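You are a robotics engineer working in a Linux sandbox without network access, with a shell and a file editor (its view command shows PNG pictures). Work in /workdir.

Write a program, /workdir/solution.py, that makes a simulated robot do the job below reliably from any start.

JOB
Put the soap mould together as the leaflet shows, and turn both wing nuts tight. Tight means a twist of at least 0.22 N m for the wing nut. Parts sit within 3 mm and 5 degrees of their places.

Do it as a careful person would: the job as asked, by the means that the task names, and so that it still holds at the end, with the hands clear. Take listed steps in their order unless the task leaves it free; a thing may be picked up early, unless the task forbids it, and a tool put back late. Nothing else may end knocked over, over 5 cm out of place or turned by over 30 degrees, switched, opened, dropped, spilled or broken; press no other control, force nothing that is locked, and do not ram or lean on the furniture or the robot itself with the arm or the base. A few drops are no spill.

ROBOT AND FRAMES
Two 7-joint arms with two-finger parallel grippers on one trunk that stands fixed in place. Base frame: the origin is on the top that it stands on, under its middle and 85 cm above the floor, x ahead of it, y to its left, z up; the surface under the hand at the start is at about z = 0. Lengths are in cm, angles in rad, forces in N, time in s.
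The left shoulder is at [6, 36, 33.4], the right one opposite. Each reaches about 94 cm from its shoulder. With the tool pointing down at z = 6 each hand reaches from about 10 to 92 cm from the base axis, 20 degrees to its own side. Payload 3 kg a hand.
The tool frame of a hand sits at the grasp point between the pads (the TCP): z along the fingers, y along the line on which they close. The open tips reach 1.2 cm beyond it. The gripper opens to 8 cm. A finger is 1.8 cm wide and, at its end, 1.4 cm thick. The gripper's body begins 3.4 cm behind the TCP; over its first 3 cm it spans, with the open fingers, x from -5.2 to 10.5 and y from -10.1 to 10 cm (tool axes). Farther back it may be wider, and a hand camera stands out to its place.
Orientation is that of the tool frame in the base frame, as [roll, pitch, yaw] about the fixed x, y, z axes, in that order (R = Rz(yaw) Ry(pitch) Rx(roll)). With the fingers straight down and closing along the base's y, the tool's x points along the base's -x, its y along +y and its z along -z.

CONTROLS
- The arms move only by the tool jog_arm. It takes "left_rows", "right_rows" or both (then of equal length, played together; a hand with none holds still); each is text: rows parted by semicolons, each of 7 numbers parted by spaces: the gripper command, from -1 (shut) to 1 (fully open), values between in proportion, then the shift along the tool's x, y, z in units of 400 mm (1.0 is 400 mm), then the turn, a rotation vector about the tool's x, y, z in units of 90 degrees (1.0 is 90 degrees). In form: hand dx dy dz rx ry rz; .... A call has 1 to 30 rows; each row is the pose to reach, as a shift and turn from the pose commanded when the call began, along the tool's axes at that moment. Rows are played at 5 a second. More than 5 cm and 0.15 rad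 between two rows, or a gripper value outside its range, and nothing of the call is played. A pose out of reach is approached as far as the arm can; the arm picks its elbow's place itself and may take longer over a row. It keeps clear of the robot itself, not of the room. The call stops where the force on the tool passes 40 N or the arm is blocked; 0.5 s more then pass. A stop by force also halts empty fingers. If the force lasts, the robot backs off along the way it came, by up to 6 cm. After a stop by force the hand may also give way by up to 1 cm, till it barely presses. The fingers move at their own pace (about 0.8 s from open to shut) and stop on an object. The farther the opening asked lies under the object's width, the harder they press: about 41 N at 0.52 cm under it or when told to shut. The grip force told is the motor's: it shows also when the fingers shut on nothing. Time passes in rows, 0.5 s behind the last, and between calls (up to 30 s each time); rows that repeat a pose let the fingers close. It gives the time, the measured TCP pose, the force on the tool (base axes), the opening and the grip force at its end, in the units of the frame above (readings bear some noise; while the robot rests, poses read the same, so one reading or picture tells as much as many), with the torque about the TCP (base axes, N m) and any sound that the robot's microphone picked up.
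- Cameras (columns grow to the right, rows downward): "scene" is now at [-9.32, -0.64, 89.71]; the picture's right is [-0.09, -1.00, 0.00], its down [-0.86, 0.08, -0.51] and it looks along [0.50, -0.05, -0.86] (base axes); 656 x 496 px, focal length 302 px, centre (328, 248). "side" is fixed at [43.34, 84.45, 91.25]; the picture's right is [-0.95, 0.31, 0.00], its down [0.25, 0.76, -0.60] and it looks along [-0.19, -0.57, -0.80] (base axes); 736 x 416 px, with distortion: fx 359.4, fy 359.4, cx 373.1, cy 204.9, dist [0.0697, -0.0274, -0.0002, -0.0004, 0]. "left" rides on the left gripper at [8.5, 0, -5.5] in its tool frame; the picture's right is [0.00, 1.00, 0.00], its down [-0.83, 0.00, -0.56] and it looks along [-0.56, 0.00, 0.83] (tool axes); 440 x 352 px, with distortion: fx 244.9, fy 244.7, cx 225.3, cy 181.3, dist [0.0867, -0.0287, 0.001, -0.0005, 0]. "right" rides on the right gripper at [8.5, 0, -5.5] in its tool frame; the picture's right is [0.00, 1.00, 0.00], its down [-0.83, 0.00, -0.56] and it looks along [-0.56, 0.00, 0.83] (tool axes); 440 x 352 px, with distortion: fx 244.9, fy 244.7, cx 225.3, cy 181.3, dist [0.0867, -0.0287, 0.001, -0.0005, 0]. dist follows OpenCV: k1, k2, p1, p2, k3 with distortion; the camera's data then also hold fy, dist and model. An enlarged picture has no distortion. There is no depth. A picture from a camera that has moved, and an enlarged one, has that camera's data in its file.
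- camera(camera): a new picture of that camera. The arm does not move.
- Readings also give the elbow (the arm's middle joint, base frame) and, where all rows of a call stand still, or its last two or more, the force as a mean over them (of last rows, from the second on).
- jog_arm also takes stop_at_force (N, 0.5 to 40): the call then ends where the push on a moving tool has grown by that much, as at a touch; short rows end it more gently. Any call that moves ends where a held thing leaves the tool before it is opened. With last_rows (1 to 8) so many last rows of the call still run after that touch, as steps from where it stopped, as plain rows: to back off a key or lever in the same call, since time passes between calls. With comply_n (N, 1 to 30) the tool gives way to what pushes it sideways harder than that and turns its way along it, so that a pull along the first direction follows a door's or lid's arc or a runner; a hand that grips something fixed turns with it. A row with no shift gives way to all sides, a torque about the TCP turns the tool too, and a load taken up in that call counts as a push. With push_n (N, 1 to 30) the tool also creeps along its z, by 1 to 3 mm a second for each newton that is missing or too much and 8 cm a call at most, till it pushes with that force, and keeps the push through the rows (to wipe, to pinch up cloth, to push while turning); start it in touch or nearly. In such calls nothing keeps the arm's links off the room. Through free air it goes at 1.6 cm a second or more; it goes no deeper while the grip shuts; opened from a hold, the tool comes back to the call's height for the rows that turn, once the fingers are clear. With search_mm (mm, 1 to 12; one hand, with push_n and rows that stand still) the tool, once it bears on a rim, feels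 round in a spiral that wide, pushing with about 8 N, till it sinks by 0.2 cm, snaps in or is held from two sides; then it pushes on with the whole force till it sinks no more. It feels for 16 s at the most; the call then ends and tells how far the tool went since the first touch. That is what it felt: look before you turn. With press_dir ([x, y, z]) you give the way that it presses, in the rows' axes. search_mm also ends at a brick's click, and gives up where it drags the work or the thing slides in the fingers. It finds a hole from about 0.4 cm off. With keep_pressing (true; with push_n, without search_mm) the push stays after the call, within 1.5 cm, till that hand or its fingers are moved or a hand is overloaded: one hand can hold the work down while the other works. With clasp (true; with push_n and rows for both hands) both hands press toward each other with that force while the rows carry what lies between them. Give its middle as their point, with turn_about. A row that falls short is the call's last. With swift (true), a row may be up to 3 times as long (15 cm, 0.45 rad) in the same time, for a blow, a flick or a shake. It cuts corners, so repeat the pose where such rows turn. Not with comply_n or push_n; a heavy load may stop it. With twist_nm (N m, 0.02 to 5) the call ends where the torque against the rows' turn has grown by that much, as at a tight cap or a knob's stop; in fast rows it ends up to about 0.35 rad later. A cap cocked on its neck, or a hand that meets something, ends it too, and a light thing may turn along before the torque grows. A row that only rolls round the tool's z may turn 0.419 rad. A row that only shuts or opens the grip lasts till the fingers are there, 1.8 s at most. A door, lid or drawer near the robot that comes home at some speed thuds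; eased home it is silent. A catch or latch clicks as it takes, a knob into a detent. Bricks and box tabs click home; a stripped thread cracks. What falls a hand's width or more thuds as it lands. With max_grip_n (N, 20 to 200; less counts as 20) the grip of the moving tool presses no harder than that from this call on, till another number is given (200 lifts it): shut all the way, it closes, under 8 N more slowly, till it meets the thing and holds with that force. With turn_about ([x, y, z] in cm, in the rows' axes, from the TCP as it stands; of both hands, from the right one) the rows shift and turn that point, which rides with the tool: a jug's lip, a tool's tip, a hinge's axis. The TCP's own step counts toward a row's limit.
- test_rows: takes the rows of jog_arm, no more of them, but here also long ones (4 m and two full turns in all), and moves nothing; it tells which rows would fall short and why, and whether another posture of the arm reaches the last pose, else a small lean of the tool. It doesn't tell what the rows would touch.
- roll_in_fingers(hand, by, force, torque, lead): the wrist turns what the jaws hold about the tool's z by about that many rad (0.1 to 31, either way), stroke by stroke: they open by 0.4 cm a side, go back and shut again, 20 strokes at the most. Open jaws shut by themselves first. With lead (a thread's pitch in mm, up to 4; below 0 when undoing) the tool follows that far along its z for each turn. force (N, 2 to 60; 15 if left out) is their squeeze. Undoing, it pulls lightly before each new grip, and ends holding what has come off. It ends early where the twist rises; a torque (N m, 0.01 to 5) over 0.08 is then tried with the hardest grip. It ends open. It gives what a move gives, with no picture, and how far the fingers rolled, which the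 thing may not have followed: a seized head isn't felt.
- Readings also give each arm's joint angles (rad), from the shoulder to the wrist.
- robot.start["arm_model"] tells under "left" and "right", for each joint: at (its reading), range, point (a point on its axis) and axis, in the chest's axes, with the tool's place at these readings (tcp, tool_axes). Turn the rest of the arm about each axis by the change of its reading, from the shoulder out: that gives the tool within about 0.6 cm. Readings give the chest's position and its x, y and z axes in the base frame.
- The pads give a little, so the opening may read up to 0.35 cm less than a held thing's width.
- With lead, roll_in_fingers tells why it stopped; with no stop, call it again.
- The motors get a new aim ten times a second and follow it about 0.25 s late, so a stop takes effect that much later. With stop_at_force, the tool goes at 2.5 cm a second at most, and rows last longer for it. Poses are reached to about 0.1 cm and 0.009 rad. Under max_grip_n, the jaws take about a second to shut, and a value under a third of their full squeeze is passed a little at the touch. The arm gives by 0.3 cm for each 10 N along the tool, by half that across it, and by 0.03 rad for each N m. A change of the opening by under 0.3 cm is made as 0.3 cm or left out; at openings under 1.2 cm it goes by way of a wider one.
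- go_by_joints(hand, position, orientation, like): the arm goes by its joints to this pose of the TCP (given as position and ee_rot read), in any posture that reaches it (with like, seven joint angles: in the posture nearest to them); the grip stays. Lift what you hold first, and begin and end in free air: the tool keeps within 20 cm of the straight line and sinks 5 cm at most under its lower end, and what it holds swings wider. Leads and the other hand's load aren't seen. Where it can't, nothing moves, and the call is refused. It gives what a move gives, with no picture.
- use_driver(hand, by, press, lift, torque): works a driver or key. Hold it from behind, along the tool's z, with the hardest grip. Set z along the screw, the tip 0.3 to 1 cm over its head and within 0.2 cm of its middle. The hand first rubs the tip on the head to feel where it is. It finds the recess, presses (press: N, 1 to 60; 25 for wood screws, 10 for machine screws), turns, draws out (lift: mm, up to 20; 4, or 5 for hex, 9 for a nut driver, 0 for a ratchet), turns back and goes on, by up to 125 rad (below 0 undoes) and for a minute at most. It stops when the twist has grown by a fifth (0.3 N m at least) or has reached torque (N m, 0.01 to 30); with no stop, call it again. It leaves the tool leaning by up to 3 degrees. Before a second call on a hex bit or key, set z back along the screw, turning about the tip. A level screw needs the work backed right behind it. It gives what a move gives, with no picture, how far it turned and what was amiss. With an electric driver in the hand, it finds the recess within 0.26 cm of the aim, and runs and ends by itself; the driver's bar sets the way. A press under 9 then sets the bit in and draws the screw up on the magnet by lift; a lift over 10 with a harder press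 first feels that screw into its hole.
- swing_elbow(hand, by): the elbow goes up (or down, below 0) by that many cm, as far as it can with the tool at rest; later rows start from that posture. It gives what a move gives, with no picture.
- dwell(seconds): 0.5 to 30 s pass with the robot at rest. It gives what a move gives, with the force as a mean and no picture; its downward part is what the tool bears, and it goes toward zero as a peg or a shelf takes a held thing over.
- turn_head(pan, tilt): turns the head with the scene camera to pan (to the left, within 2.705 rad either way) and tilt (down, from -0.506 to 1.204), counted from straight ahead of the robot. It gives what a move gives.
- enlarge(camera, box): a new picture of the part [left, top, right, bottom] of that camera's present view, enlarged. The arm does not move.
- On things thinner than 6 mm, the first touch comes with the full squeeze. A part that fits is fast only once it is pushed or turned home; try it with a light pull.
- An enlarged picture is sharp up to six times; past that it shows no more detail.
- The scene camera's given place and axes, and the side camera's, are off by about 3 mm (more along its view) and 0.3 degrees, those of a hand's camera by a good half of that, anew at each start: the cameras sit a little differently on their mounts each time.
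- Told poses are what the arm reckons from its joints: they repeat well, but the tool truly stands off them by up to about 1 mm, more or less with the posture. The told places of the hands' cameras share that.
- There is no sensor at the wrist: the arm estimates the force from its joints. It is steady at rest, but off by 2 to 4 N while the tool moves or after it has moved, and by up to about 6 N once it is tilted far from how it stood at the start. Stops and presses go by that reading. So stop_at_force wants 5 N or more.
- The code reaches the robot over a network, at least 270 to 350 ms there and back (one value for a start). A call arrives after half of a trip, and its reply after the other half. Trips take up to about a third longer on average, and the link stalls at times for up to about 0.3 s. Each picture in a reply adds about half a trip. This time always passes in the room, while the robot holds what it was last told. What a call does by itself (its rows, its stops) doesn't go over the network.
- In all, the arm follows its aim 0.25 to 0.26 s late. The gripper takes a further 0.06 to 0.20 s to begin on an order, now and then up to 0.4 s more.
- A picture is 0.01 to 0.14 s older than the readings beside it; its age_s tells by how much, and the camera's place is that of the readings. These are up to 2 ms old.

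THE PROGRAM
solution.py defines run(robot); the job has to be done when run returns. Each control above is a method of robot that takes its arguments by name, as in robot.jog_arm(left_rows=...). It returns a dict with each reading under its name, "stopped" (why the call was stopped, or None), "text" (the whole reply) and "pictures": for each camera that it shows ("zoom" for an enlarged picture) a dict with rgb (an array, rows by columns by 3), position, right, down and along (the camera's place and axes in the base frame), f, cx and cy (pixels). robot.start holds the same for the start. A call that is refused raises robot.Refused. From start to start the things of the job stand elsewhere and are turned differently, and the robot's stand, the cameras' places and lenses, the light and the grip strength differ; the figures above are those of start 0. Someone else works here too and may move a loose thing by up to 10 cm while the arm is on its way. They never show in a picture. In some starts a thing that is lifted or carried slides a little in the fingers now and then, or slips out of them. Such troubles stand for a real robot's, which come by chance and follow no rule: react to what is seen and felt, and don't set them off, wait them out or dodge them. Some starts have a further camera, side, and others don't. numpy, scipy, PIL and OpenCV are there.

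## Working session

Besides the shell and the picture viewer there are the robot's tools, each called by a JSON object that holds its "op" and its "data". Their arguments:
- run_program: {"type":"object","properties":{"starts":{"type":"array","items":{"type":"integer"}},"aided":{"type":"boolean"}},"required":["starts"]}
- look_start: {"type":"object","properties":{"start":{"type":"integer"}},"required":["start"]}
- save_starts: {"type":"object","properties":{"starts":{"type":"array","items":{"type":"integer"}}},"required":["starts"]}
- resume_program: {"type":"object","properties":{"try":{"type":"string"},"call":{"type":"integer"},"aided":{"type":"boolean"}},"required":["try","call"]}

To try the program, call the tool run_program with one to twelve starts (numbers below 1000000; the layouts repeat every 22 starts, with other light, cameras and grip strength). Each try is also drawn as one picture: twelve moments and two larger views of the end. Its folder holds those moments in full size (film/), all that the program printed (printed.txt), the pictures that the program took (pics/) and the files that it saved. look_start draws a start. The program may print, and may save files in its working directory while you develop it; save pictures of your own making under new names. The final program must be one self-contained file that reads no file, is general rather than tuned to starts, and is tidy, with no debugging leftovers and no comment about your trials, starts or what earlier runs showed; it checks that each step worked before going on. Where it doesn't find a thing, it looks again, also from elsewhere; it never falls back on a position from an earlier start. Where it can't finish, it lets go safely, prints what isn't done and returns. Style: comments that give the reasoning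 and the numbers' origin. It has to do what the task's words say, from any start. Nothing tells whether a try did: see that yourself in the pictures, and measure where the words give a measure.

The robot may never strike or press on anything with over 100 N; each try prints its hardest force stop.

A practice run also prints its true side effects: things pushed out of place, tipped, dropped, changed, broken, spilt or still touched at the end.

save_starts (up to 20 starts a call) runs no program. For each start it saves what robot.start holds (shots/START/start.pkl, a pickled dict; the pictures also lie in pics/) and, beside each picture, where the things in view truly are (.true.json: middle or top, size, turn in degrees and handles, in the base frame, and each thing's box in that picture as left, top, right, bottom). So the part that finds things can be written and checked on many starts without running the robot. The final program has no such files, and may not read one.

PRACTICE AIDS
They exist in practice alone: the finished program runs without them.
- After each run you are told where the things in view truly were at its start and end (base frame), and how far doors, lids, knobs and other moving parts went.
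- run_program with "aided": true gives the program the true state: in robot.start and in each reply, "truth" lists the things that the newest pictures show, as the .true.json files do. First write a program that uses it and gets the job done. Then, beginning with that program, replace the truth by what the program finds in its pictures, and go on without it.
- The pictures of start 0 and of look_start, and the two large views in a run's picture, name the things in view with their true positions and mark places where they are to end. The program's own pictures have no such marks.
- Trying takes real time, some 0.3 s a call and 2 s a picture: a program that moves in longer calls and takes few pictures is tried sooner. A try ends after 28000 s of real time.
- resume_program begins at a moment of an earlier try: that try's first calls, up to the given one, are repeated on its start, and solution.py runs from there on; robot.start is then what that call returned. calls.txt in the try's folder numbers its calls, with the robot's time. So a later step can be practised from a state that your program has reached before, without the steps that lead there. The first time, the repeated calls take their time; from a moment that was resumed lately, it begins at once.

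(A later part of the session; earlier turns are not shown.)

View /tmp/s.png

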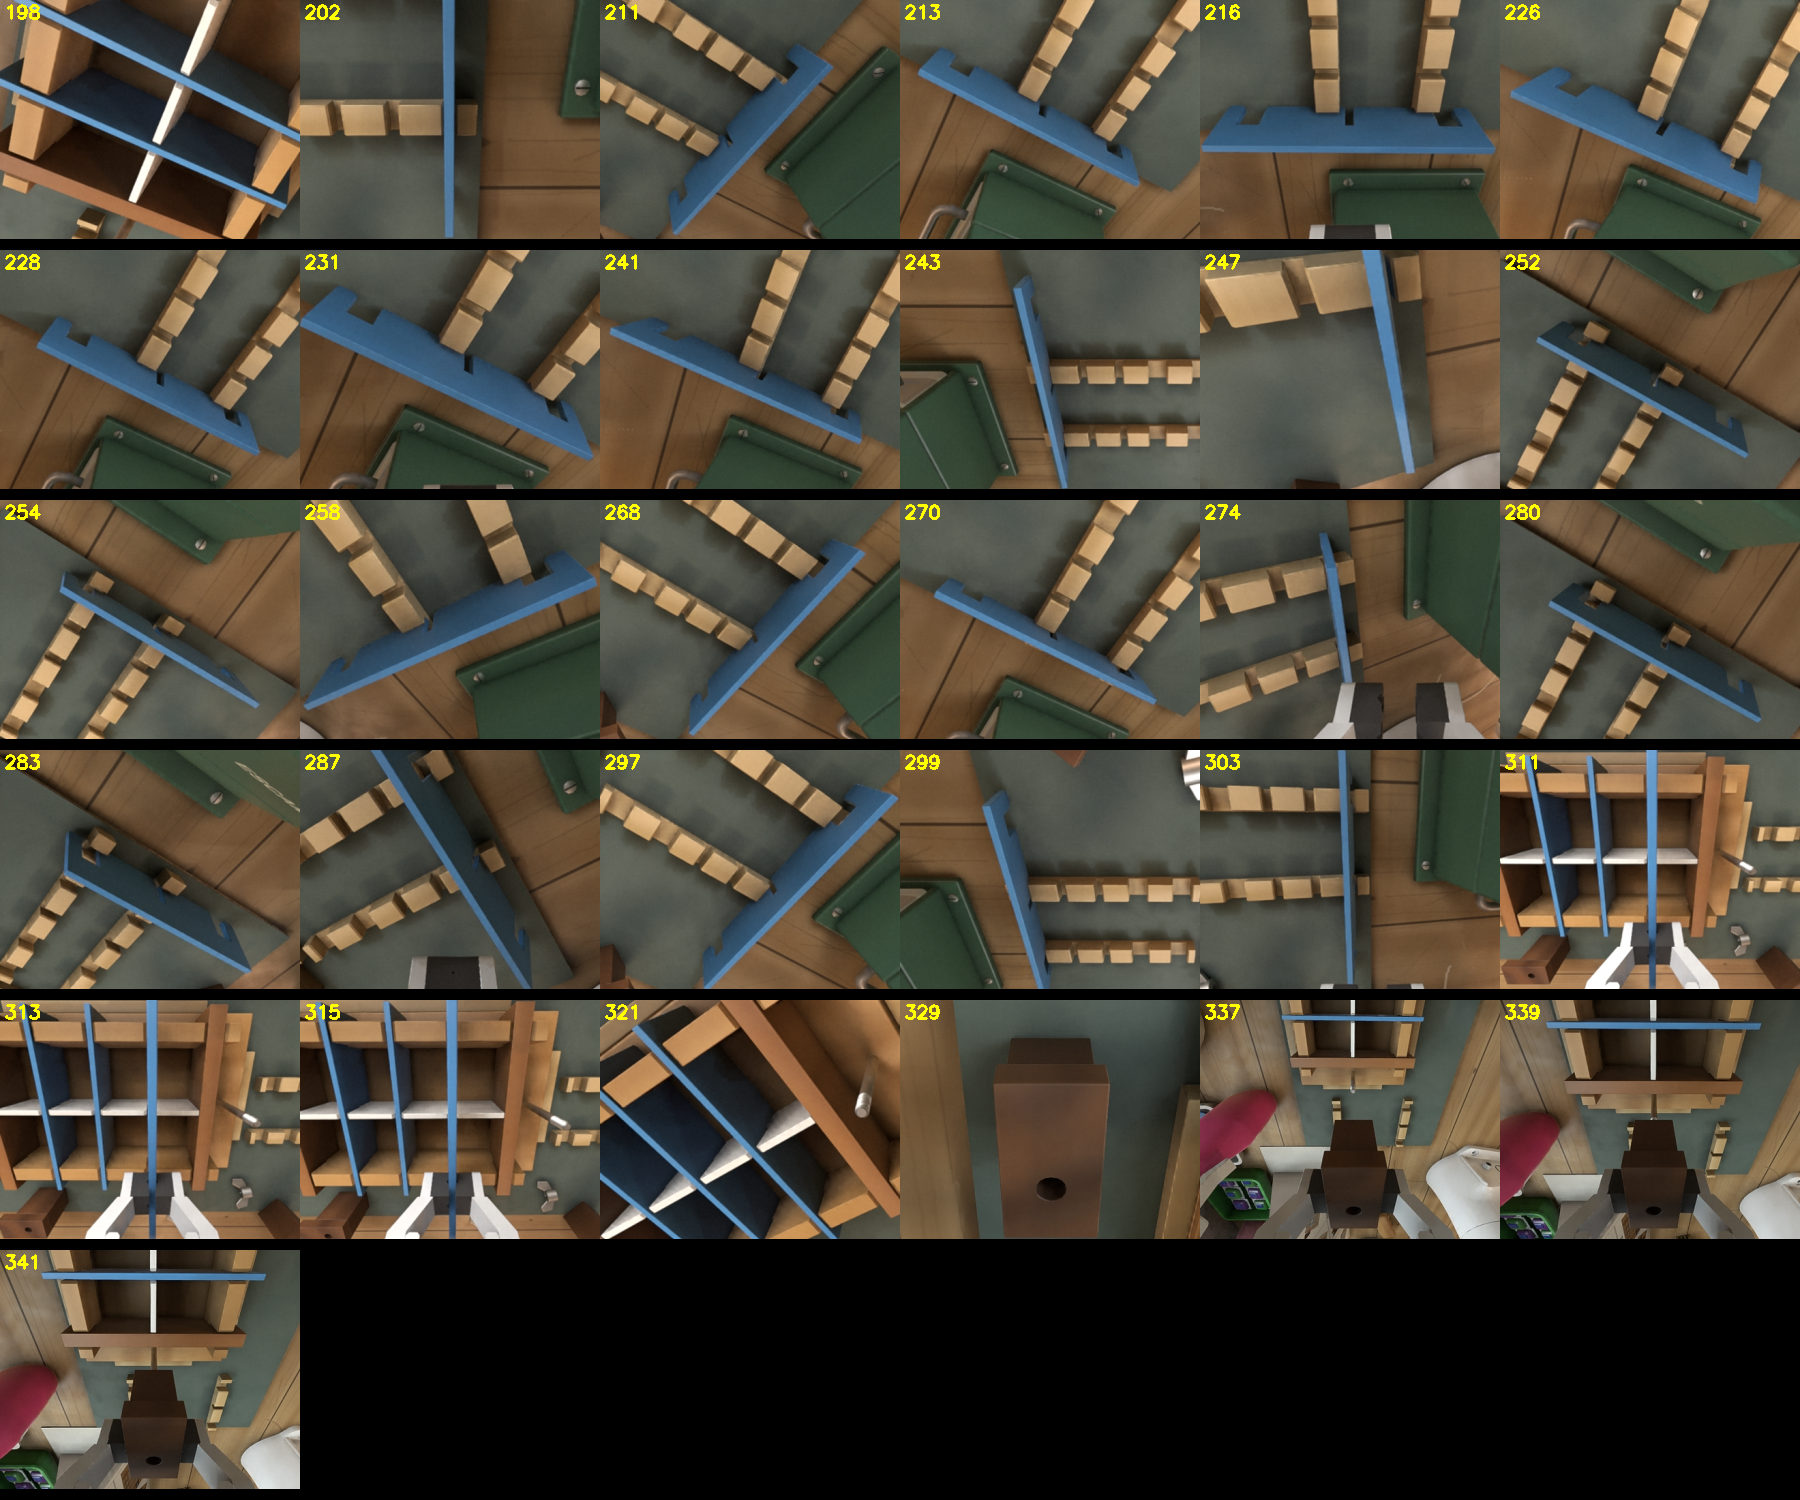

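```bash
cd /workdir && cat dev/src/60_plans.py
```

```text
# ----------------------------------------------------------------------------
# Choosing how to take a part
# ----------------------------------------------------------------------------

# tool: the tool's pose in the part's frame. firm: whether the hold stands the push into a seat.
# under: the side of the part that has to be on the floor as the fingers close, if that matters.
# sure: whether the part stays as it lies when they close, or may turn between them.
Grasp = collections.namedtuple("Grasp", "tool width cost firm under sure", defaults=(0, 0, True, 0 * Z, True))
Plan = collections.namedtuple("Plan", "arm part grasp target cost")
# Costs are in no unit: about 1 for each thing that is a little tight or awkward.
STOPOVER = 2  # the cost of setting a part down and taking it up again
AWKWARD = 9  # a way into the seat that costs more is weighed against a stopover
STEEPEST = 1.8  # a hand leans by 60 degrees at the most


def opening_for(width):
    """4 mm to spare on each side. Under 1.2 cm the jaws would go by way of a wider opening."""
    return max(width + 0.8, 1.25)


@functools.cache
def grasps(kind):
    """The ways to hold a kind of part."""
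    shape, found = SHAPES[kind], []
    (length, thickness, height), all_round = shape.high - shape.low, range(-180, 180, 10)

    def add(point, closing, straight, width, tilts, cost=0.0, pads=((0, 0),), firm=True, under=0 * Z):
        """Fingers along `straight`, or tilted about the line of closing. `point` lies at one of
        `pads`, which are places on the pad: along the tool's x and z."""
        for tilt, side, (aside, ahead) in itertools.product(tilts, (1, -1), pads):
            tool = tool_pose(point, side * closing, carry(turn(closing, tilt * DEG), straight))
            found.append(Grasp(tool @ shift(-aside, 0, -ahead), width, cost + abs(aside) + ahead ** 2, firm, under))

    if kind == "wing nut":
        # The wings' tips give a hold that leaves the hole free, however the nut lies.
        add((0, 0, 1.8), X, -Z, 4.1, all_round,
            pads=list(itertools.product((0, -0.35, 0.35, -0.7, 0.7), (0.15, 0.45, 0.7))))
        # Once it has rolled, the lower tip is 4 mm over the floor. Only level fingers get down to
        # that, and they catch it with the lowest corner of a pad.
        for roll, way in itertools.product((NUT_ROLL, -NUT_ROLL), (1, -1)):
            level, down = carry(turn(Z, roll), [X, way * Y])
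            add(1.87 * Z + 0.4 * down, level, down, 4.05, range(-50, 51, 10), 1,
                [(0, 0.9), (0.45, 0.95), (-0.45, 0.95), (0.66, 0.96), (-0.66, 0.96)], firm=False, under=down)
        # Upside down it stands on its wings' tips, which only the very ends of the pads get down to.
        add((0, 0, 1.8), X, Z, 4.1, range(-50, 51, 10), 1,
            [(0, 1.1), (0.45, 1.1), (-0.45, 1.1), (0.75, 1.1), (-0.75, 1.1)], firm=False)
        # To move it only: across the hub, or with one finger under the hub and one between the wings.
        add((0, 0, 0.6), Y, -Z, 1.6, all_round, 1, [(0, 0.7), (0, 0.95)], firm=False)
        add((0, 0, 0.73), Z, Y, 1.46, all_round, 1, [(0, ahead) for ahead in (0.5, 0.8, 1.05, 1.25, 1.45)], firm=False)
    elif kind == "clamp block":
        for level, (closing, width) in itertools.product((1.1, 2.7, 4.5), ((Y, 2.6), (X, 3.6))):
            add((0, 0, level), closing, -Z, width, all_round, pads=((0, 0), (0, 0.6), (0, 1.1)))
        add((0.65, 0, 4.9), X, -Z, 4.9, all_round, 0.3, pads=((0, 0), (0, 0.4)))
    else:
        # The pads lie between the notches: on a whole tooth, and in the mould within a cell
        # or, half off the board's end, outside the sides.
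        places = (2.1, 6.4) if kind in ("side", "long divider") else (2.7, 3.3, 7.55)
        for place, way in itertools.product(places, (1, -1)):
            cost = 0.15 * place + (place > 7)
            for depth in (0.35, 0.05):
                add((way * place, 0, height - depth), Y, -Z, thickness, range(-45, 46, 15), cost + 0.35 - depth)
            add((way * place, 0, 0.35), Y, Z, thickness, range(-45, 46, 15), cost)
            for face in (1, -1):
                # A flat board is taken by its edges, with the tips short of what it lies on.
                add((way * place, face * (thickness / 2 - 1.3), height / 2), Z, face * Y, height, [0], cost,
                    [(0, ahead) for ahead in (0, 0.3, 0.85) if ahead < thickness - 0.3])
        if kind != "side":
            # Their tops are plain or thin: only an end in the camera's view tells if they slide in the fingers.
            ends = [(length / 2, 0, height), (-length / 2, 0, height)]
            for k, grasp in enumerate(found):
                local = carry(inv(grasp.tool @ CAMERA), ends)
                found[k] = grasp._replace(cost=grasp.cost + 3 * (np.abs(local[:, 1] / local[:, 2]).min() > 0.6))
    hands = np.array([grasp.tool @ hand_boxes(opening_for(grasp.width)) for grasp in found])
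    return [grasp for grasp, room in zip(found, clearance(hands, shape.boxes)) if room > 0.1]


def nips(part):
    """Holds on whatever of a block or a nut the fingers get round, for where its grasps have no room."""
    points = carry(part.pose, np.r_[part.shape.points, part.shape.spots])
    foot, found = np.r_[part.middle[:2], points[:, 2].min()], []
    # The lowest edge of the tips is beside the part's middle, from just off the floor to over a rack's bar.
    places = list(itertools.product(np.arange(-8, 9) * 0.3, [0], (0.1, 0.6, 1.1, 1.6)))
    for heading, tilt in itertools.product(np.arange(48) * 7.5 * DEG, np.arange(-30, 61, 10) * DEG):
        tools = np.array([from_above(point, heading, tilt) for point in foot + carry(turn(Z, heading), places)])
        tools = tools @ shift(0.9 * np.sign(tilt), 0, -1.2)
        x, y, z = ((points - tools[:, None, :3, 3]) @ tools[0, :3, :3]).transpose(2, 0, 1)
        # How far each point lies inside the outline of the pads, at the end of their way down and on it.
        depths = [np.minimum(0.9 - np.abs(x - height * tools[0, 2, 0]), 1.2 - z + height * tools[0, 2, 2])
                  for height in (0, 0.7, 1.4)]
        (low, high), (inner_low, inner_high) = (
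            (np.where(inside, y, 9).min(1), np.where(inside, y, -9).max(1))
            for inside in (np.max(depths, 0) > -0.15, depths[0] > 0.15))
        # A part that widens toward the pads' rim would be squeezed out.
        flare, bite = np.maximum(high - inner_high, inner_low - low), depths[0].max(1)
        for k in np.flatnonzero((flare < 0.45) & (bite > 0.3) & (high - low < 7)):
            found.append(Grasp(inv(part.pose) @ tools[k] @ shift(y=(low[k] + high[k]) / 2), round(high[k] - low[k], 1),
                               8 * flare[k] + 3 * (0.9 - bite[k]), firm=False, sure=False))
    return found


def crowding(obstacles, tools, widths):
    """What it costs to come down to these tool poses with open fingers; inf where the hand would touch."""
    opened = {width: hand_boxes(opening_for(width)) for width in set(widths)}
    hands = np.array(tools)[:, None] @ np.array([opened[width] for width in widths])
    fingers, body = np.full((2, len(hands)), 2.0)
    for height in (0, 1.5, 3, 5):
        free = (fingers > 0.04) & (body > 0.3)
        for room, boxes in ((fingers, hands[free, :6]), (body, hands[free, 6:])):
            room[free] = np.minimum(room[free], clearance(lifted(boxes, height), obstacles, 2))
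    cost = 3 * np.maximum(0, 0.5 - fingers) + np.maximum(0, 1.5 - body)
    return np.where((fingers > 0.04) & (body > 0.3), cost, np.inf)


def slant(tool, where):
    """How far a tool in a part's frame is from pointing down, in units of 35 degrees: the tilt of its camera."""
    return np.arccos(np.clip(-(where[..., 2, :3] * tool[..., :3, 2]).sum(-1), -1, 1)) / (35 * DEG)


def suits(grasp, where):
    """Whether a part at some pose lies as a grasp needs it to, within 14 degrees."""
    return -where[2, :3] @ grasp.under >= 0.97 * grasp.under @ grasp.under


def ways_to_hold(bench, part, where, choice=None):
    """The grasps for which there is room with a part at some pose, the cheapest first, with their costs."""
    choice = [grasp for grasp in (grasps(part.kind) if choice is None else choice)
              if suits(grasp, where) and slant(grasp.tool, where) < 2]
    if not choice:
        return []
    costs = crowding(bench.boxes((part,)), [where @ grasp.tool for grasp in choice], [grasp.width for grasp in choice])
    costs += [grasp.cost + 0.5 * slant(grasp.tool, where) for grasp in choice]
    return [(costs[k], choice[k]) for k in costs.argsort() if costs[k] < np.inf]


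def cheapest(plans):
    return min(filter(None, plans), key=lambda plan: plan.cost, default=None)


def plan_move(arms, part, targets, steepest, choice=None):
    """The easiest way for one arm to take a part to one of `targets`, pairs of cost and pose; or None."""
    bench, ways = arms[0].bench, ways_to_hold(arms[0].bench, part, part.pose, choice)
    if not ways or not targets:
        return None
    obstacles, reaches = bench.boxes((part,)), {}
    tools, poses = np.array([grasp.tool for _, grasp in ways]), np.array([where for _, where in targets])
    slants = slant(tools[:, None], poses)
    # The loose holds on a nut will do to set it on the floor, but not on its stud.
    allowed = (slants < steepest) & np.logical_or.outer([grasp.firm for _, grasp in ways], poses[:, 2, 3] < BASE_TOP)
    costs = np.where(allowed, slants, np.inf) + np.add.outer([way[0] for way in ways], [each[0] for each in targets])
    pairs = np.transpose(np.unravel_index(costs.argsort(axis=None)[:np.isfinite(costs).sum()], costs.shape))
    best, tried = Plan(None, part, None, None, np.inf), 0
    for first in range(0, len(pairs), 300):
        way, target = pairs[first:first + 300].T
        if costs[way[0], target[0]] > best.cost or tried > 500:
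            break
        batch = costs[way, target] + crowding(obstacles, poses[target] @ tools[way], [ways[k][1].width for k in way])
        for k, arm in itertools.product(batch.argsort()[:40], arms):
            grasp, where = ways[way[k]][1], poses[target[k]]
            cost = batch[k] + 0.5 * (arm is not arms[0])  # changing arms takes two long moves
            if cost + 0.3 < best.cost:
                if (arm, way[k]) not in reaches:
                    reaches[arm, way[k]] = arm.approach(part.pose @ grasp.tool)
                joints, strain = reaches[arm, way[k]]
                if cost + strain < best.cost:
                    tried += 1
                    cost += strain + arm.approach(where @ grasp.tool, joints)[1]
                    best = cheapest([best, Plan(arm, part, grasp, where, cost)])
    return best if best.arm else None


def seat_poses(bench, kind, seat):
    """The poses of a part that count as being in its seat."""
    count = {"clamp block": 1, "wing nut": 12}.get(kind, 2)
    return [(0, bench.frame @ seat @ turn(Z, 2 * np.pi * k / count)) for k in range(count)]


def free_spots(bench, part):
    """Places where a block or a nut has a level floor to itself: between the robot and the base, and in the racks."""
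    spots = carry(bench.frame, list(itertools.product((-23, -20, -13, -10, -3.5), range(-27, 25, 6), [0])))
    spots[:, 2] = bench.floor(spots)
    pad = box(*[(-0.45 * part.shape.size, 0.45 * part.shape.size)] * 2, (0.3, 5))
    return [spot for spot in spots if clearance(pose(spot) @ pad[None], bench.boxes((part,))) > 0.1
            and (bench.floor(carry(pose(spot) @ pad, CUBE.corners)) == spot[2]).all()]


@functools.cache
def ways_to_lie(kind):
    """Poses in which to let go of a block or a nut on the floor, what they cost, and which of them each settles in."""
    if kind == "clamp block":
        ways = [(turn(axis, 90 * DEG), 0, 0) for axis in (0 * X, X, -X, -Y)]
    else:
        # Let go up to 30 degrees off upright, a nut rocks onto its foot: it topples only from 43 on.
        ways = [(turn(X, lean * 10 * DEG) @ turn(Z, roll), (lean / 1.8) ** 2, -lean)
                for roll in (0, NUT_ROLL, -NUT_ROLL) for lean in range(-3, 4)]
        # From up to 116 degrees it falls back onto its side. At 123 it rests on its hub's rim and its wings' tips.
        ways += [(turn(axis, lean * DEG) @ turn(Z, roll), cost, step) for axis in (X, -X) for lean, roll, cost, step in
                 ((90, NUT_ROLL, 0, 0), (90, -NUT_ROLL, 0, 0), (90, 0, 1, -1), (105, 0, 2, -2),
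                  (123, 0, 1, 0), (140, 0, 3, -1))]
    poses, costs, steps = map(np.array, zip(*ways))
    poses = poses @ pose(-SHAPES[kind].middle)
    poses[:, 2, 3] -= [carry(where, SHAPES[kind].corners)[:, 2].min() for where in poses]
    return poses, costs, np.arange(len(ways)) + steps


def bearings(tools):
    """The heading, in twelfths of a turn, and the tilt, in tens of degrees, of tools that close level."""
    return (np.round(np.arctan2(-tools[:, 0, 1], tools[:, 1, 1]) / (30 * DEG)).astype(int) % 12,
            np.round(np.arctan2(tools[:, 2, 0], -tools[:, 2, 2]) / (10 * DEG)).astype(int))


@functools.cache
def rough_reach(arm, point, heading, tilt):
    return arm.approach(from_above(point, heading * 30 * DEG, tilt * 10 * DEG))[1]


def stopovers(arms, part, seat):
    """Poses in which to set a block or a nut down, each with the cost of the best way on into the seat.

    The costs are worked out backward from the seat, for hand poses rounded to a lattice.
    """
    bench, held = arms[0].bench, grasps(part.kind)
    obstacles, spots = bench.boxes((part,)), free_spots(bench, part)
    tools, widths, efforts, firm, *_ = map(np.array, zip(*held))
    lies, lie_costs, settles = ways_to_lie(part.kind)

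    def holds(poses, obstacles):
        """Which grasps have room at which of these poses, the tools there, and the costs."""
        placed, slants = poses[:, None] @ tools, slant(tools, poses[:, None])
        which, grasp = np.nonzero((np.abs(placed[..., 2, 1]) < 0.1) & (slants < STEEPEST))
        free = crowding(obstacles, placed[which, grasp], widths[grasp]) < np.inf
        which, grasp = which[free], grasp[free]
        return which, grasp, placed[which, grasp], slants[which, grasp] + efforts[grasp] / 2

    # For each arm and grasp: the cost of finishing with the part in that hand.
    finish = np.full((len(arms), len(held)), np.inf)
    _, grasp, placed, costs = holds(np.array([where for _, where in seat_poses(bench, part.kind, seat)]), obstacles)
    for row, arm in zip(finish, arms):
        point = tuple(placed[:, :3, 3].mean(0).round())
        np.minimum.at(row, grasp, costs + [rough_reach(arm, point, *bearing) for bearing in zip(*bearings(placed))])
    finish[:, ~firm] = np.inf

    # For each arm, spot, yaw of the part and hold on the floor: the cost of having the hand there.
    lie, grasp, placed, costs = holds(lies, box((-40, 40), (-40, 40), (-9, 0))[None])
    headings, tilts = bearings(placed)
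    stances, stance = np.unique(np.c_[tilts, np.ceil(4 * placed[:, 2, 3]) / 4], axis=0, return_inverse=True)
    lattice = list(itertools.product(spots, range(12), stances))
    crowded = crowding(obstacles, [from_above(spot + height * Z, heading * 30 * DEG, tilt * 10 * DEG)
                                   for spot, heading, (tilt, height) in lattice], [2] * len(lattice))
    table = np.array([[cost + rough_reach(arm, tuple(spot + 2 * Z), heading, tilt) if cost < np.inf else cost
                       for cost, (spot, heading, (tilt, _)) in zip(crowded, lattice)] for arm in arms])
    hand = table.reshape(len(arms), len(spots), 12, -1)[:, :, (np.arange(12)[:, None] + headings) % 12, stance] + costs
    unsuited = np.where([suits(held[k], lies[m]) for k, m in zip(grasp, lie)], 0, np.inf)

    # A part that topples in a rack is hard to get at again.
    in_rack = clearance(np.array([pose(spot) @ CUBE.boxes for spot in spots]), bench.frame @ PITS) < 0
    for _ in range(3):  # to stand it up, to lay it where that can be done, and to tip it if it is upside down
        onward = np.full((len(lies), 12, len(spots)), np.inf)
        np.minimum.at(onward, lie, (hand + unsuited + finish[:, None, None, grasp]).min(0).T)
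        onward = onward[settles].T + lie_costs + STOPOVER + 2 * in_rack[:, None, None]
        np.minimum.at(finish.T, grasp, (hand + onward[:, :, lie]).min((1, 2)).T)
    return [(onward[k, yaw, m], pose(spots[k]) @ turn(Z, yaw * 30 * DEG) @ lies[m])
            for k, yaw, m in np.argwhere(onward < np.inf)]


def plan_fit(arms, part, seat):
    """Straight into the seat. With a board the hand leans by under 35 degrees, so its camera sees the way in."""
    return plan_move(arms, part, seat_poses(arms[0].bench, part.kind, seat), 1 if part.is_board else STEEPEST)


def settled(part, where):
    """The pose in which a block or a nut comes to rest when it is let go on the floor."""
    lies, _, settles = ways_to_lie(part.kind)
    lie = (lies[:, 2, :3] @ where[2, :3]).argmax()
    ground = where @ inv(lies[lie])
    return pose(ground[:3, 3]) @ turn(Z, yaw_of(ground)) @ lies[settles[lie]]


def at_rest(bench, part, where):
    """A measured pose, set right if the part lies on the floor: the pictures are up to 3 mm and 5 degrees off."""
    if part.is_board and abs(where[2, 2]) > 0.9:
        return where  # it stands, and the slots of the racks are 3 mm over the floor
    for ideal in [where] if part.is_board else [settled(part, where), where]:
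        laid = bench.laid(part.shape, ideal)
        if np.less(gap(laid, where), (0.35, 6 * DEG)).all():
            return laid
    return where


def with_carry(part, targets):
    """Adds the cost of the way to each target: a part is better not carried far."""
    return [(cost + 0.03 * np.linalg.norm(where[:3, 3] - part.middle), where) for cost, where in targets]


def plan_detour(arms, part, seat):
    """To a place from which a block or a nut goes on better, and not to one where it has been. Or None."""
    targets, unwanted = stopovers(arms, part, seat), part.visited + [part.pose]
    for _ in range(8):
        targets = [(cost, where) for cost, where in targets
                   if all(np.greater(gap(where, each), (3, 0.4)).any() for each in unwanted)]
        plan = plan_move(arms, part, with_carry(part, targets), STEEPEST)
        if plan is None:
            return None
        # The lattice is rough: make sure of the move after this one.
        promised = next(cost for cost, where in targets if np.array_equal(where, plan.target))
        now, part.pose = part.pose, settled(part, plan.target)
        onward = plan_move(arms, part, seat_poses(arms[0].bench, part.kind, seat)
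                           + [target for target in targets if target[0] < promised - STOPOVER], STEEPEST)
        part.pose = now
        if onward and onward.cost < promised + 3:
            return plan
        unwanted = [plan.target]
    return None


def plan_rescue(arms, part, seat):
    """To nip a block or a nut anyhow, and set it down in the open with the same side up. Or None."""
    bench, lie = arms[0].bench, settled(part, part.pose)
    in_reach = (nip for _, nip in ways_to_hold(bench, part, part.pose, nips(part))[:2000]
                if any(arm.approach(part.pose @ nip.tool)[1] < np.inf for arm in arms))
    targets = [(cost, bench.laid(part.shape, where @ inv(lie) @ part.pose))
               for cost, where in stopovers(arms, part, seat) if where[2, :3] @ lie[2, :3] > 0.999]
    return plan_move(arms, part, with_carry(part, targets), STEEPEST, list(itertools.islice(in_reach, 80)))


def handiness(arms, part, where):
    """From 0 to 1: how well hands get at a part that is left on the floor at some pose."""
    bench, poses = arms[0].bench, [where]
    if part.kind == "wing nut" and abs(where[2, 2]) < 0.7:  # on its side, it may roll either way
        level = tool_pose(carry(where, part.shape.middle), Z, where[:3, 2] * (1, 1, 0))
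        poses = [level @ turn(Z, roll) @ pose(-part.shape.middle) for roll in (NUT_ROLL, -NUT_ROLL)]
    counts = []
    for where in (bench.laid(part.shape, each) for each in poses):
        tools = np.reshape([where @ grasp.tool for _, grasp in ways_to_hold(bench, part, where)], (-1, 4, 4))
        stances = {(tuple(tool[:3, 3].round()), *bearing) for tool, *bearing in zip(tools, *bearings(tools))}
        ways = {stance[1:] for stance in stances if any(rough_reach(arm, *stance) < 4 for arm in arms)}
        counts.append(min(len(ways), 4))
    return np.sqrt(counts).mean() / 2


def ways_to_catch(arms, part):
    """Plans, as yet without a target, to get the fingers' tips onto a part, or astride a nut's hub."""
    spots = carry(part.pose, part.shape.spots)
    aside = np.linalg.norm((spots - part.middle)[:, :2], axis=1)
    # Fingers flat on a part hold it no better than the board does; a wedged hub, 2 cm across its corners, is safer.
    holds = [(np.r_[part.middle[:2], spots[aside < aside.min() + 1, 2].max()], 0, 5)]
    holds += [(carry(part.pose, 0.6 * Z), 2, 0)] if part.kind == "wing nut" else []
    # The raised wing of a lying nut gives way by 6 mm.
    obstacles, plans = np.concatenate([arms[0].bench.boxes((part,)), lifted(part.boxes, -0.6)]), []
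    for point, width, effort in holds:
        # The lower edge of the tips is 3 mm over the point. Astride, they close across the hub to within 33 degrees.
        tools = np.array([from_above(point + 0.3 * Z, heading * 30 * DEG, tilt * 10 * DEG) @ shift(tilt / 5, 0, -1.2)
                          for heading in range(12) for tilt in range(-5, 6)])
        tools = tools[np.abs(tools[:, :3, 1] @ part.pose[:3, 2]) < 0.55] if width else tools
        costs = crowding(obstacles, tools, [width] * len(tools)) + effort + np.abs(bearings(tools)[1]) / 2
        found = [Plan(arm, part, Grasp(inv(part.pose) @ tool, width), None, cost + arm.approach(tool)[1])
                 for tool, cost in zip(tools, costs) if cost < np.inf for arm in arms]
        plans += sorted((plan for plan in found if plan.cost < np.inf), key=lambda plan: plan.cost)[:16]
    return plans


def plan_drag(arms, part):
    """For a part that no grasp gets at: how to catch it, and where to draw it, out into the open. Or None."""
    bench, corners, starts, plans = arms[0].bench, carry(part.pose, part.shape.corners), ways_to_catch(arms, part), []
    if not starts:
        return None
    obstacles, bottom = bench.boxes((part,)), corners[:, 2].min()
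    tools = np.array([part.pose @ start.grasp.tool for start in starts])
    stances = list(zip(*bearings(tools)))

    def room(move):
        """How far the moved part is from the things that rise above what it lies on."""
        rising = obstacles[:, 2, 3] + np.abs(obstacles[:, 2, :3]).sum(1) > bottom + move[2] + 0.3
        return clearance(pose(move) @ part.boxes, obstacles[rising], 1.5)

    for length, bearing in itertools.product((3, 6, 10), np.arange(12) * 30 * DEG):
        move = carry(turn(Z, bearing), length * X)
        if min(room(share * move) for share in spread(length, 0.7)) < min(room(0 * move), 0.2) - 0.05:
            continue
        crowded = np.max([crowding(obstacles, pose(share * move) @ tools, [start.grasp.width for start in starts])
                          for share in (*spread(length, 2.5), 1)], 0)
        move[2] = min(0, bench.floor(corners + move).min() - bottom)
        target, end = pose(move) @ part.pose, tuple((part.middle + move + Z).round())
        plan = cheapest(start._replace(target=target, cost=start.cost + more + rough_reach(start.arm, end, *stance))
                        for start, stance, more in zip(starts, stances, crowded) if more < np.inf)
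        if plan and plan.cost < np.inf:
            # Best is where it can be taken; next best, on toward the open ground beside the racks.
            to_go = min(np.linalg.norm(carry(bench.frame, (-15, y, 0)) - part.middle - move) for y in (-19, 19))
            been = sum(gap(target, each)[0] < 2 for each in part.visited)
            plans.append(plan._replace(cost=plan.cost + 0.1 * length + 0.3 * to_go + 3 * been
                                       - 2 * room(move) - 12 * handiness(arms, part, target)))
    return cheapest(plans)


def meetings(giver, given, taken):
    """Poses in the air for a part that two hands hold by these grasps, each wrist on its own side."""
    wrists = np.array([carry(grasp.tool, -20 * Z) for grasp in (given, taken)])
    middle = (given.tool[:3, 3] + taken.tool[:3, 3]) / 2
    leftward = unit(wrists[0] - wrists[1]) * np.sign(giver.chain.shoulder[1])
    upward = np.cross(np.cross(leftward, wrists.mean(0) - middle + (0.1, 0.2, 0.3)), leftward)
    return [shift(x, 0, z) @ turn(Z, yaw * DEG) @ turn(Y, lean * DEG) @ inv(tool_pose(middle, leftward, upward))
            for lean, (x, z), yaw in itertools.product((0, -30), ((33, 26), (38, 36)), (0, 25, -25))]


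def plan_handover(arms, part, seat):
    """Two plans for a board or a block: one arm holds it out, the other takes it on into the seat. Or None."""
    bench = arms[0].bench

    def within_reach(arm, where):
        ways = ((cost + arm.approach(where @ grasp.tool)[1], grasp) for cost, grasp in ways_to_hold(bench, part, where))
        return [Plan(arm, part, grasp, where, cost)
                for cost, grasp in itertools.islice((way for way in ways if way[0] < np.inf), 30)]

    pairs = [pair for giver, taker in (arms, arms[::-1]) for pair in itertools.product(
        within_reach(giver, part.pose),
        [plan for _, where in seat_poses(bench, part.kind, seat) for plan in within_reach(taker, where)])]
    for give, receive in sorted(pairs, key=lambda pair: pair[0].cost + pair[1].cost):
        # Each hand comes or goes along its fingers, and the robot keeps 2 cm between them.
        hands = [plan.grasp.tool @ np.array([shift(z=-back) for back in (0, 3, 6)])[:, None]
                 @ hand_boxes(opening_for(plan.grasp.width) + 1) for plan in (give, receive)]
        if min(clearance(hands[0], hands[1][0]).min(), clearance(hands[1], hands[0][0]).min()) < 2.2:
            continue
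        for meeting in meetings(give.arm, give.grasp, receive.grasp):
            arms_there, strain = [], 0
            for plan, hand in zip((give, receive), hands):
                tool = meeting @ plan.grasp.tool
                joints, cost = plan.arm.posture(tool, None, tool @ shift(z=-6))
                strain += cost + 9 * (clearance(meeting @ hand, bench.boxes((part,))).min() < 2)
                if strain > 2:
                    break
                arms_there.append(np.concatenate([plan.arm.chain.limbs(joints)[0], meeting @ hand[0]]))
            else:
                if clearance(*arms_there) > 2.2:
                    return give._replace(target=meeting), receive
    return None


def plan_aside(arms, part, seat):
    """Out of the way: a board into its rack, anything else onto the floor. One plan, the two of a handover, or None."""
    if not part.is_board:
        plan = plan_detour(arms, part, seat) or plan_rescue(arms, part, seat)
        return plan and [plan]
    bench = arms[0].bench
    others = np.concatenate([other.boxes for other in bench.parts if other is not part])
    slots = [slot for kind, slot in SLOTS
             if kind == part.kind and clearance(bench.frame @ slot @ part.shape.boxes, others) > 0.3]
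    if plan := cheapest(plan_fit(arms, part, slot) for slot in slots):
        return [plan]
    return next(filter(None, (plan_handover(arms, part, slot) for slot in slots)), None)
```

```bash
cd /workdir && cat dev/src/25_bench.py; cat dev/mk.py
```

```text
# ----------------------------------------------------------------------------
# What takes up room
# ----------------------------------------------------------------------------

# In the frame of the mould: the board that the base is cleated to, and the bars of its two racks.
BOARD = box((-16.7, 9.8), (-30.2, 27.8), (0, BOARD_TOP))
FIXTURE = np.array(
    [BOARD, box((-9.1, 9.1), (-9.2, 9.2), (0, 2.3)), box((-4.8, 4.8), (-14.5, 14.5), (0, 2.3))]
    + [box((x - 0.7, x + 0.7), (16.2, 27.2), (0, 2.4)) for x in (-9.95, 3.05)]
    + [box((x - 0.7, x + 0.7), (-29.8, -15.2), (0, 2.4)) for x in (-4.6, 1.7)])
# The slots of the racks, where the boards are kept standing.
SLOTS = [(kind, shift(x, y, 1.2)) for x, slots in (
    (-3.42, [("side", 17.73), ("long divider", 21.66), ("side", 25.58)]),
    (-1.44, [("end", -16.89), ("end", -20.19), ("cross divider", -23.11), ("cross divider", -25.81),
             ("cross divider", -28.52)])) for kind, y in slots]
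# What stands round the board, each with about 0.5 cm to spare.
SURROUNDINGS = np.array([
    box((-4.8, 7.5), (-47, -35.6), (0, 17.1)), box((-3.1, 5.7), (-47, -36.6), (0, 21.7)),  # flaker
    box((-12.5, -4), (-45, -39.4), (0, 16)), box((-7, -4), (-45, -37.5), (0, 5.5)),  # its crank and its drawer
    box((-5, 7.5), (-47, -34.5), (0, 0.8)),  # its foot
    shift(0.4) @ turn(Y, 27 * DEG) @ box((0, 15), (28, 75), (0, 31.5)), box((13.5, 40), (28, 75), (0, 32)),  # leaflet
    box((13, 22), (13.5, 21.7), (0, 24.5)), box((10.9, 13), (14.5, 19.5), (14.5, 24.5)),  # spray bottle and its nozzle
    box((18.5, 40), (-8, 28), (0, 26.5)),  # pressure sprayer
    box((11.8, 16.5), (-22, -10), (0, 5.6)),  # batteries
    box((19, 40), (-47, 28), (0, 8)), box((-25, 1), (38, 75), (0, 8)),  # trays and other small things
    box((30, 40), (-90, 90), (0, 70))])  # wall
# The air over the mould's cells and over the racks. What slips from the fingers there may fall out of their reach.
PITS = np.array([box((-6, 6), (-8.5, 8.5), (0, 99)),
                 box((-4, 40), (-60, -16.7), (0, 99)), box((-9.2, 40), (17.7, 60), (0, 99))])
# In the robot's frame: the table, and the foot, the plate and the tube of the mast.
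STAND = np.array([box((-20, 80), (-100, 100), (-9, 0)), *post(0, 0, 5.4, 8), box((-14, 7.8), (-3.2, 3.2), (8, 11.5)),
                  shift(z=10) @ turn(Y, -12 * DEG) @ box((-8, 3.5), (-3.5, 3.5), (0, 90))])
OPEN_AIR = np.array([30.0, 0, 30])  # between the arms and over the board: room to turn the hand

# The hand in the tool's frame: body, cable box, camera and its stalk, wrist.
CAMERA = pose((8.5, 0, -5.5), unit(np.array([(0, 1, 0), (-0.83, 0, -0.56), (-0.56, 0, 0.83)])).T)
HAND = [box((-2.3, 2.3), (-10.3, 10.3), (-11, -3.3)), box((-5.5, -2), (-2.1, 2.1), (-8.3, -4)),
        CAMERA @ box((-2.2, 2.2), (-1.75, 1.75), (-2.5, 0.4)), box((2, 8), (-1.5, 1.5), (-10.5, -6.5)),
        box((-3, 3), (-9.5, 9.5), (-17, -11)), box((-5, 5), (-5, 5), (-29, -11))]
# A finger, from its pad outward. Behind the pad its back slopes out by 0.75 cm for each cm.
FINGER = np.array([box((-0.9, 0.9), (0, 1.4), (-2, 1.2)), box((-1.1, 1.1), (0, 2.7), (-3.3, -2)),
                   pose((0, 1.3, -1.2), [(1, 0, 0), (0, 0.7, -0.6), (0, 0, 0.8)])])


def hand_boxes(opening):
    """The six boxes of the fingers, then those of the rest of the hand."""
    finger = shift(y=opening / 2) @ FINGER
    return np.concatenate([finger, turn(Z, np.pi) @ finger, HAND])


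@functools.cache
def assembly(seats):
    """The base with boards in their seats as one shape. Each seat is a kind and six numbers."""
    return Shape(BASE.prisms + [carry(from_step(np.array(seat)), each) for kind, *seat in seats
                                for each in SHAPES[kind].prisms], 0.6)


class Part:
    """One part of the kit and where it was last known to be."""

    def __init__(self, kind, where):
        self.kind, self.shape, self.pose = kind, SHAPES[kind], where
        self.is_board = self.shape.size > 10
        self.visited = []  # the poses it has been taken from
        self.seat = None  # its place in the mould, once it is there
        self.tight = False

    @property
    def boxes(self):
        return self.pose @ self.shape.boxes

    @property
    def middle(self):
        return carry(self.pose, self.shape.middle)


class Bench:
    """The mould's frame and the parts found so far."""

    def __init__(self):
        self.frame = None
        self.parts = []
        self.stand = STAND

    def boxes(self, without=()):
        if self.frame is None:
            # Until the base is found, keep above everything that could stand on the table.
            return np.concatenate([self.stand, [box((10, 80), (-75, 75), (0, 27))]])
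        return np.concatenate([self.stand, self.frame @ np.concatenate([FIXTURE, SURROUNDINGS, BASE.boxes])]
                              + [part.boxes for part in self.parts if part not in without])

    def hiders(self, without=()):
        return [(BASE, self.frame)] + [(part.shape, part.pose) for part in self.parts if part not in without]

    def seated(self):
        return [part for part in self.parts if part.seat is not None]

    def uppermost(self):
        """The seated parts that can be lifted straight out: no nut, and none that another lies over."""
        def covered(part):
            return any(other.shape.hides(carry(inv(other.seat) @ part.seat, part.shape.points), 1e4 * Z).any()
                       for other in self.seated() if other is not part)

        return [part for part in self.seated() if part.kind != "wing nut" and not covered(part)]

    def floor(self, points):
        """Height of the board or the table at some points."""
        inside = np.abs(carry(np.linalg.inv(self.frame @ BOARD), points)[..., :2]).max(-1) < 1
        return np.where(inside, BOARD_TOP, 0.0)

    def laid(self, shape, where):
        """A pose, raised or lowered till a thing of that shape touches the floor."""
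        corners = carry(where, shape.corners)
        return lifted(where, (self.floor(corners) - corners[:, 2]).max())


"""mk.py [run_folder call]... [extra.py]: builds solution.py with the trace (and states to resume from)"""
import sys,glob,pickle,base64
src=''.join(open(f).read() for f in sorted(glob.glob('/workdir/dev/src/*.py')))
open('/workdir/dev/lib.py','w').write(src)
tr=open('/workdir/dev/trace.py').read().replace('#HOOKS',open('/workdir/dev/hooks.py').read())
a=sys.argv[1:]; out=[]
if len(a)%2: tr=tr.replace('_run = run',open(a.pop()).read()+'\n_run = run')
for run,n in zip(a[::2],map(int,a[1::2])):
    d=pickle.load(open(f'/workdir/runs/{run}/tape.pkl','rb')); k=d['resume'][0] if d['resume'] else 0; t=0
    for name,_,r in d['tape'][1:]:
        if k>=n: break
        if isinstance(r,dict): k+=1; t=r.get('t',t)
    out.append((n,base64.b64encode(d['states'][n]),t))
if out: tr=tr.replace('RESUMES = []',f'RESUMES = {out!r}')
open('/workdir/solution.py','w').write(src+tr)
```

```bash
cd /workdir && cat dev/src/55_eyes.py; grep -n "class Picture" -A40 dev/src/30_vision.py; cat runs/069_start241/pics/$(ls runs/069_start241/pics | grep zoom | grep json | head -1); cat dev/ds.py | head -40
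```

```text
# ----------------------------------------------------------------------------
# Looking
# ----------------------------------------------------------------------------

def zoom(arm, cut):
    return arm.robot.enlarge(camera=arm.side, box=np.round(cut).astype(int).tolist())["pictures"]["zoom"]


def as_picture(arm, shot):
    return Picture(shot, arm.mount, arm.pose @ hand_boxes(arm.width)[:6], arm.wood)


def snap(arm, points=None):
    """A picture of the arm's camera, enlarged so that it just takes in the points."""
    lens = arm.robot.start["pictures"][arm.side]
    size = np.array(lens["rgb"].shape[1::-1], float)
    middle, half = size / 2, size / 2
    if points is not None:
        local = carry(inv(arm.pose @ CAMERA), points)
        pixels = np.clip(lens["f"] * local[:, :2] / np.maximum(local[:, 2:], 1) + (lens["cx"], lens["cy"]), 0, size)
        half = size / 2 * max((np.ptp(pixels, axis=0) / size).max(), 1 / 6)  # sharp up to six times
        middle = np.clip((pixels.min(0) + pixels.max(0)) / 2, half, size - half)
    return as_picture(arm, zoom(arm, np.r_[middle - half, middle + half]))


def mosaic(arm):
    """The camera's whole view at twice its detail, put together from four enlarged pictures."""
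    lens = arm.robot.start["pictures"][arm.side]
    size = np.array(lens["rgb"].shape[1::-1])
    whole = {"rgb": np.zeros((*2 * size[::-1], 3), np.uint8), **{name: 2 * lens[name] for name in ("f", "cx", "cy")}}
    for corner in itertools.product((0, 0.48), repeat=2):
        tile = zoom(arm, np.r_[size * corner, size * np.add(corner, 0.52)])
        ratio = whole["f"] / tile["f"]
        origin = [whole[name] - 0.5 - ratio * (tile[name] - 0.5) for name in ("cx", "cy")]
        cv2.warpAffine(np.ascontiguousarray(tile["rgb"]), np.c_[ratio * np.eye(2), origin], (2 * size).tolist(),
                       whole["rgb"], cv2.INTER_LINEAR, cv2.BORDER_TRANSPARENT)
    return as_picture(arm, {**tile, **whole})


def around(point, radius):
    return point + radius * np.r_[np.eye(3), -np.eye(3)]


def edgewise(part):
    """Places from which a board shows little more than an edge."""
    return carry(part.pose, [(x, 0, z) for x in (-12, 0, 12) for z in (-20, 25)]) if part.is_board else ()


def go_look(arm, point, radius, unlike=(), yaw=None):
    """Brings the camera to a thing of that radius, to see it from another side than the eyes `unlike`."""
    arm.other.park()
    distance = 16 + radius  # the fingers, 10 cm ahead of the camera, stay well clear of it
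    leeway = min(0.4, 0.7 - radius / distance)
    options = []
    for heading, tilt, aside in itertools.product(
            np.arange(12) * 30 * DEG if yaw is None else [yaw], (0, 17 * DEG, 34 * DEG), (0, -leeway, leeway)):
        tool = from_above((0, 0, 0), heading, tilt)
        # The point lies a little above the picture's middle, clear of the fingers.
        tool[:3, 3] = point - carry(tool @ CAMERA, distance * unit(np.array([aside, -0.1, 1])))
        eye = carry(tool, CAMERA[:3, 3])
        parted = min([np.arccos(np.clip(unit(eye - point) @ unit(seen - point), -1, 1)) for seen in unlike] + [9])
        cost = 3 * max(0, 40 * DEG - parted) + 0.2 * abs(aside) + tilt ** 2 + 0.1 * gap(tool, arm.aim)[1]
        options.append((cost, tool, eye))
    tools = np.array([tool for _, tool, _ in options])
    room = clearance(tools[:, None] @ arm.boxes(), arm.obstacles())
    ranked = []
    for (cost, tool, eye), free in zip(options, room):
        if free > 2:
            hidden = sum(shape.hides(carry(inv(where), around(point, 0.8)), carry(inv(where), eye)).mean()
                         for shape, where in arm.bench.hiders()[1:]
                         if np.linalg.norm(carry(where, shape.middle) - point) > 1.5)
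            ranked.append((cost + 2 * hidden + 0.3 * (4 - free), tool))
    ranked.sort(key=lambda option: option[0])
    best = (np.inf, None, None)
    for cost, tool in ranked:
        if cost + 0.3 > best[0]:
            break
        joints, strain = arm.posture(tool, arm.joints)
        if cost + strain < best[0] and arm.route(tool, joints):
            best = (cost + strain, tool, joints)
    if best[1] is None:
        raise Setback(f"the {arm.side} camera cannot get there")
    arm.travel(*best[1:])


def close_ups(arms, point, radius, unlike=()):
    """Two pictures of a place from different sides, by the first arm that gets there; or None."""
    for arm in arms:
        pictures = []
        try:
            for _ in range(2):
                go_look(arm, point, radius, [*unlike, *(picture.eye for picture in pictures)])
                pictures.append(snap(arm, around(point, radius + 1.5)))
            return pictures
        except Setback:
            continue
    return None


def overlook(arm, eye, yaw=0.0):
    """Brings the camera to a place, looking straight down."""
    arm.other.park()
    tool = from_above((0, 0, 0), yaw, np.arcsin(-CAMERA[0, 2]))
    tool[:3, 3] = eye - carry(tool, CAMERA[:3, 3])
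    arm.travel(tool)


def calibrate(arm, earlier=()):
    """Measures the base, and how the camera sits on the hand, by looking from three sides."""
    bench, pictures = arm.bench, list(earlier)
    for yaw in (0, -90 * DEG, 90 * DEG, 45 * DEG, -45 * DEG):
        if len(pictures) < 3 + len(earlier):
            try:
                go_look(arm, carry(bench.frame, BASE_TOP * Z), 14, yaw=yaw)
            except Setback:
                continue
            pictures.append(snap(arm, carry(bench.frame, BASE.corners * (1.15, 1.1, 0.3))))
    if len(pictures) < 2:
        raise Setback(f"the {arm.side} camera does not get a view of the base")
    bench.frame, arm.mount = fit_base(bench.frame, pictures, bench.hiders()[1:])
    for picture in pictures:
        picture.camera = picture.told @ arm.mount
    arm.wood = np.median([wood_hue(picture, bench.frame) for picture in pictures], 0)


18:class Picture:
19-    """An enlarged picture of a hand's camera; these have no distortion."""
20-
21-    def __init__(self, shot, mount, fingers, wood=None):
22-        self.told = pose(shot["position"], Rotation.from_matrix(
23-            np.c_[shot["right"], shot["down"], shot["along"]]).as_matrix())
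24-        self.camera = self.told @ mount
25-        self.focal, self.centre = shot["f"], np.array([shot["cx"], shot["cy"]]) - 0.5
26-        self.rgb = cv2.GaussianBlur(np.asarray(shot["rgb"], np.float32), (0, 0), 0.7)
27-        self.size = np.array(self.rgb.shape[1::-1])
28-        self.fingers = [(CUBE, finger) for finger in fingers]
29-        self.wood = wood
30-
31-    @property
32-    def eye(self):
33-        return self.camera[:3, 3]
34-
35-    def pixels(self, local):
36-        """Where points given in the camera's own frame show."""
37-        return self.focal * local[..., :2] / np.maximum(local[..., 2:], 0.5) + self.centre
38-
39-    def project(self, points):
40-        return self.pixels(carry(inv(self.camera), points))
41-
42-    def rays(self, pixels):
43-        return unit(np.insert((pixels - self.centre) / self.focal, 2, 1, axis=-1)) @ self.camera[:3, :3].T
44-
45-    def scale(self, point):
46-        """Pixels for a cm at a point."""
47-        return self.focal / max(carry(inv(self.camera), point)[2], 5)
48-
49-    def shows(self, pixels):
50-        return ((pixels > 3) & (pixels < self.size - 4)).all(-1)
51-
52-    def colours(self, pixels):
53-        if not pixels.size:
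54-            return np.zeros((*pixels.shape[:-1], 3))
55-        flat = pixels.reshape(len(pixels), -1, 2).astype(np.float32)
56-        found = cv2.remap(self.rgb, flat, None, cv2.INTER_LINEAR, borderMode=cv2.BORDER_REPLICATE)
57-        return found.reshape(*pixels.shape[:-1], 3)
58-
{"position": [31.04, -2.94, 49.97], "right": [-0.0007, 1.0, -0.003], "down": [1.0, 0.0007, 0.0022], "along": [0.0022, -0.003, -1.0], "f": 485.1, "cx": 428.7, "cy": 347.3, "age_s": 0.04}import sys,pickle,glob,re,time
sys.path.insert(0,'/workdir/dev')
from lib import *
from u import vs,hs
np.set_printoptions(suppress=True,precision=2,linewidth=170)
DS={int(re.search(r'start(\d+)',f).group(1)):f for f in sorted(glob.glob('/workdir/runs/01[89]_start*/data.pkl'))}
DS=dict(sorted(DS.items()))
def load(n):
    d=pickle.load(open(DS[n],'rb'))
    d['pics']=[(tag,side,Picture(shot,np.eye(4),T@hand_boxes(w)[:6])) for tag,side,shot,T,w in d['data']]
    names={'mould side':'side','mould end':'end'}
    d['parts']=[(names.get(t['name'],t['name']),t) for t in d['truth'] if names.get(t['name'],t['name']) in SHAPES]
    cd=max([t['centre'] for k,t in d['parts'] if k=='cross divider'],key=lambda c:c[1])
    d['frame']=shift(cd[0]+1.45,cd[1]+23.07)
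    return d
def bgr(p): return np.clip(p.rgb[:,:,::-1],0,255).astype(np.uint8).copy()
def grid(ims,n,out='/tmp/a.png'): cv2.imwrite(out,vs([hs(ims[k:k+n]) for k in range(0,len(ims),n)]))
def draw(p,items,hiders=(),k=2,crop=None):
    im=cv2.resize(bgr(p),None,fx=k,fy=k,interpolation=cv2.INTER_CUBIC)
    for shape,where in items:
        h=[x for x in hiders if x[1] is not where]
        pts,ac=p.edges_of(shape,where,h); s=edge_support(shape,where,p,h)
        for (u,v),g in zip((p.project(carry(where,pts))+.5)*k-.5,s):
            cv2.circle(im,(int(round(u*16)),int(round(v*16))),14,(0,255,0) if g>.2 else (0,0,255),-1,cv2.LINE_AA,4)
    return im
def guess_of(kind,t):
    return pose(t['centre'])@turn(Z,t['yaw']*DEG)@pose(-SHAPES[kind].middle)
DSLOTS=[('side',-3.45,17.8),('long divider',-3.45,21.7),('side',-3.45,25.6),('end',-1.45,-16.9),('end',-1.45,-20.2),('cross divider',-1.45,-23.1),('cross divider',-1.45,-25.8),('cross divider',-1.45,-28.5)]
def cal(n):
    d=load(n); g=find_base(d['pics'][0][2])[0]; d['F']={}
    for side in('right','left'):
        ps=[p for t,s,p in d['pics'] if s==side and t in('over','base')]
        f,m=fit_base(g,ps,[]); d['F'][side]=f; d['mount']=m
        for t,s,p in d['pics']:
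            if s==side: p.camera=p.told@m; p.wood=wood_hue(ps[0],f)
    d['frame']=d['F']['left']
    return d
def ds_mosaic(d):
    """stitch the dataset's tiles over the upscaled overview"""
    shots=[x[2] for x in d['data'] if x[0] in('over','tile') and x[1]=='left']
```

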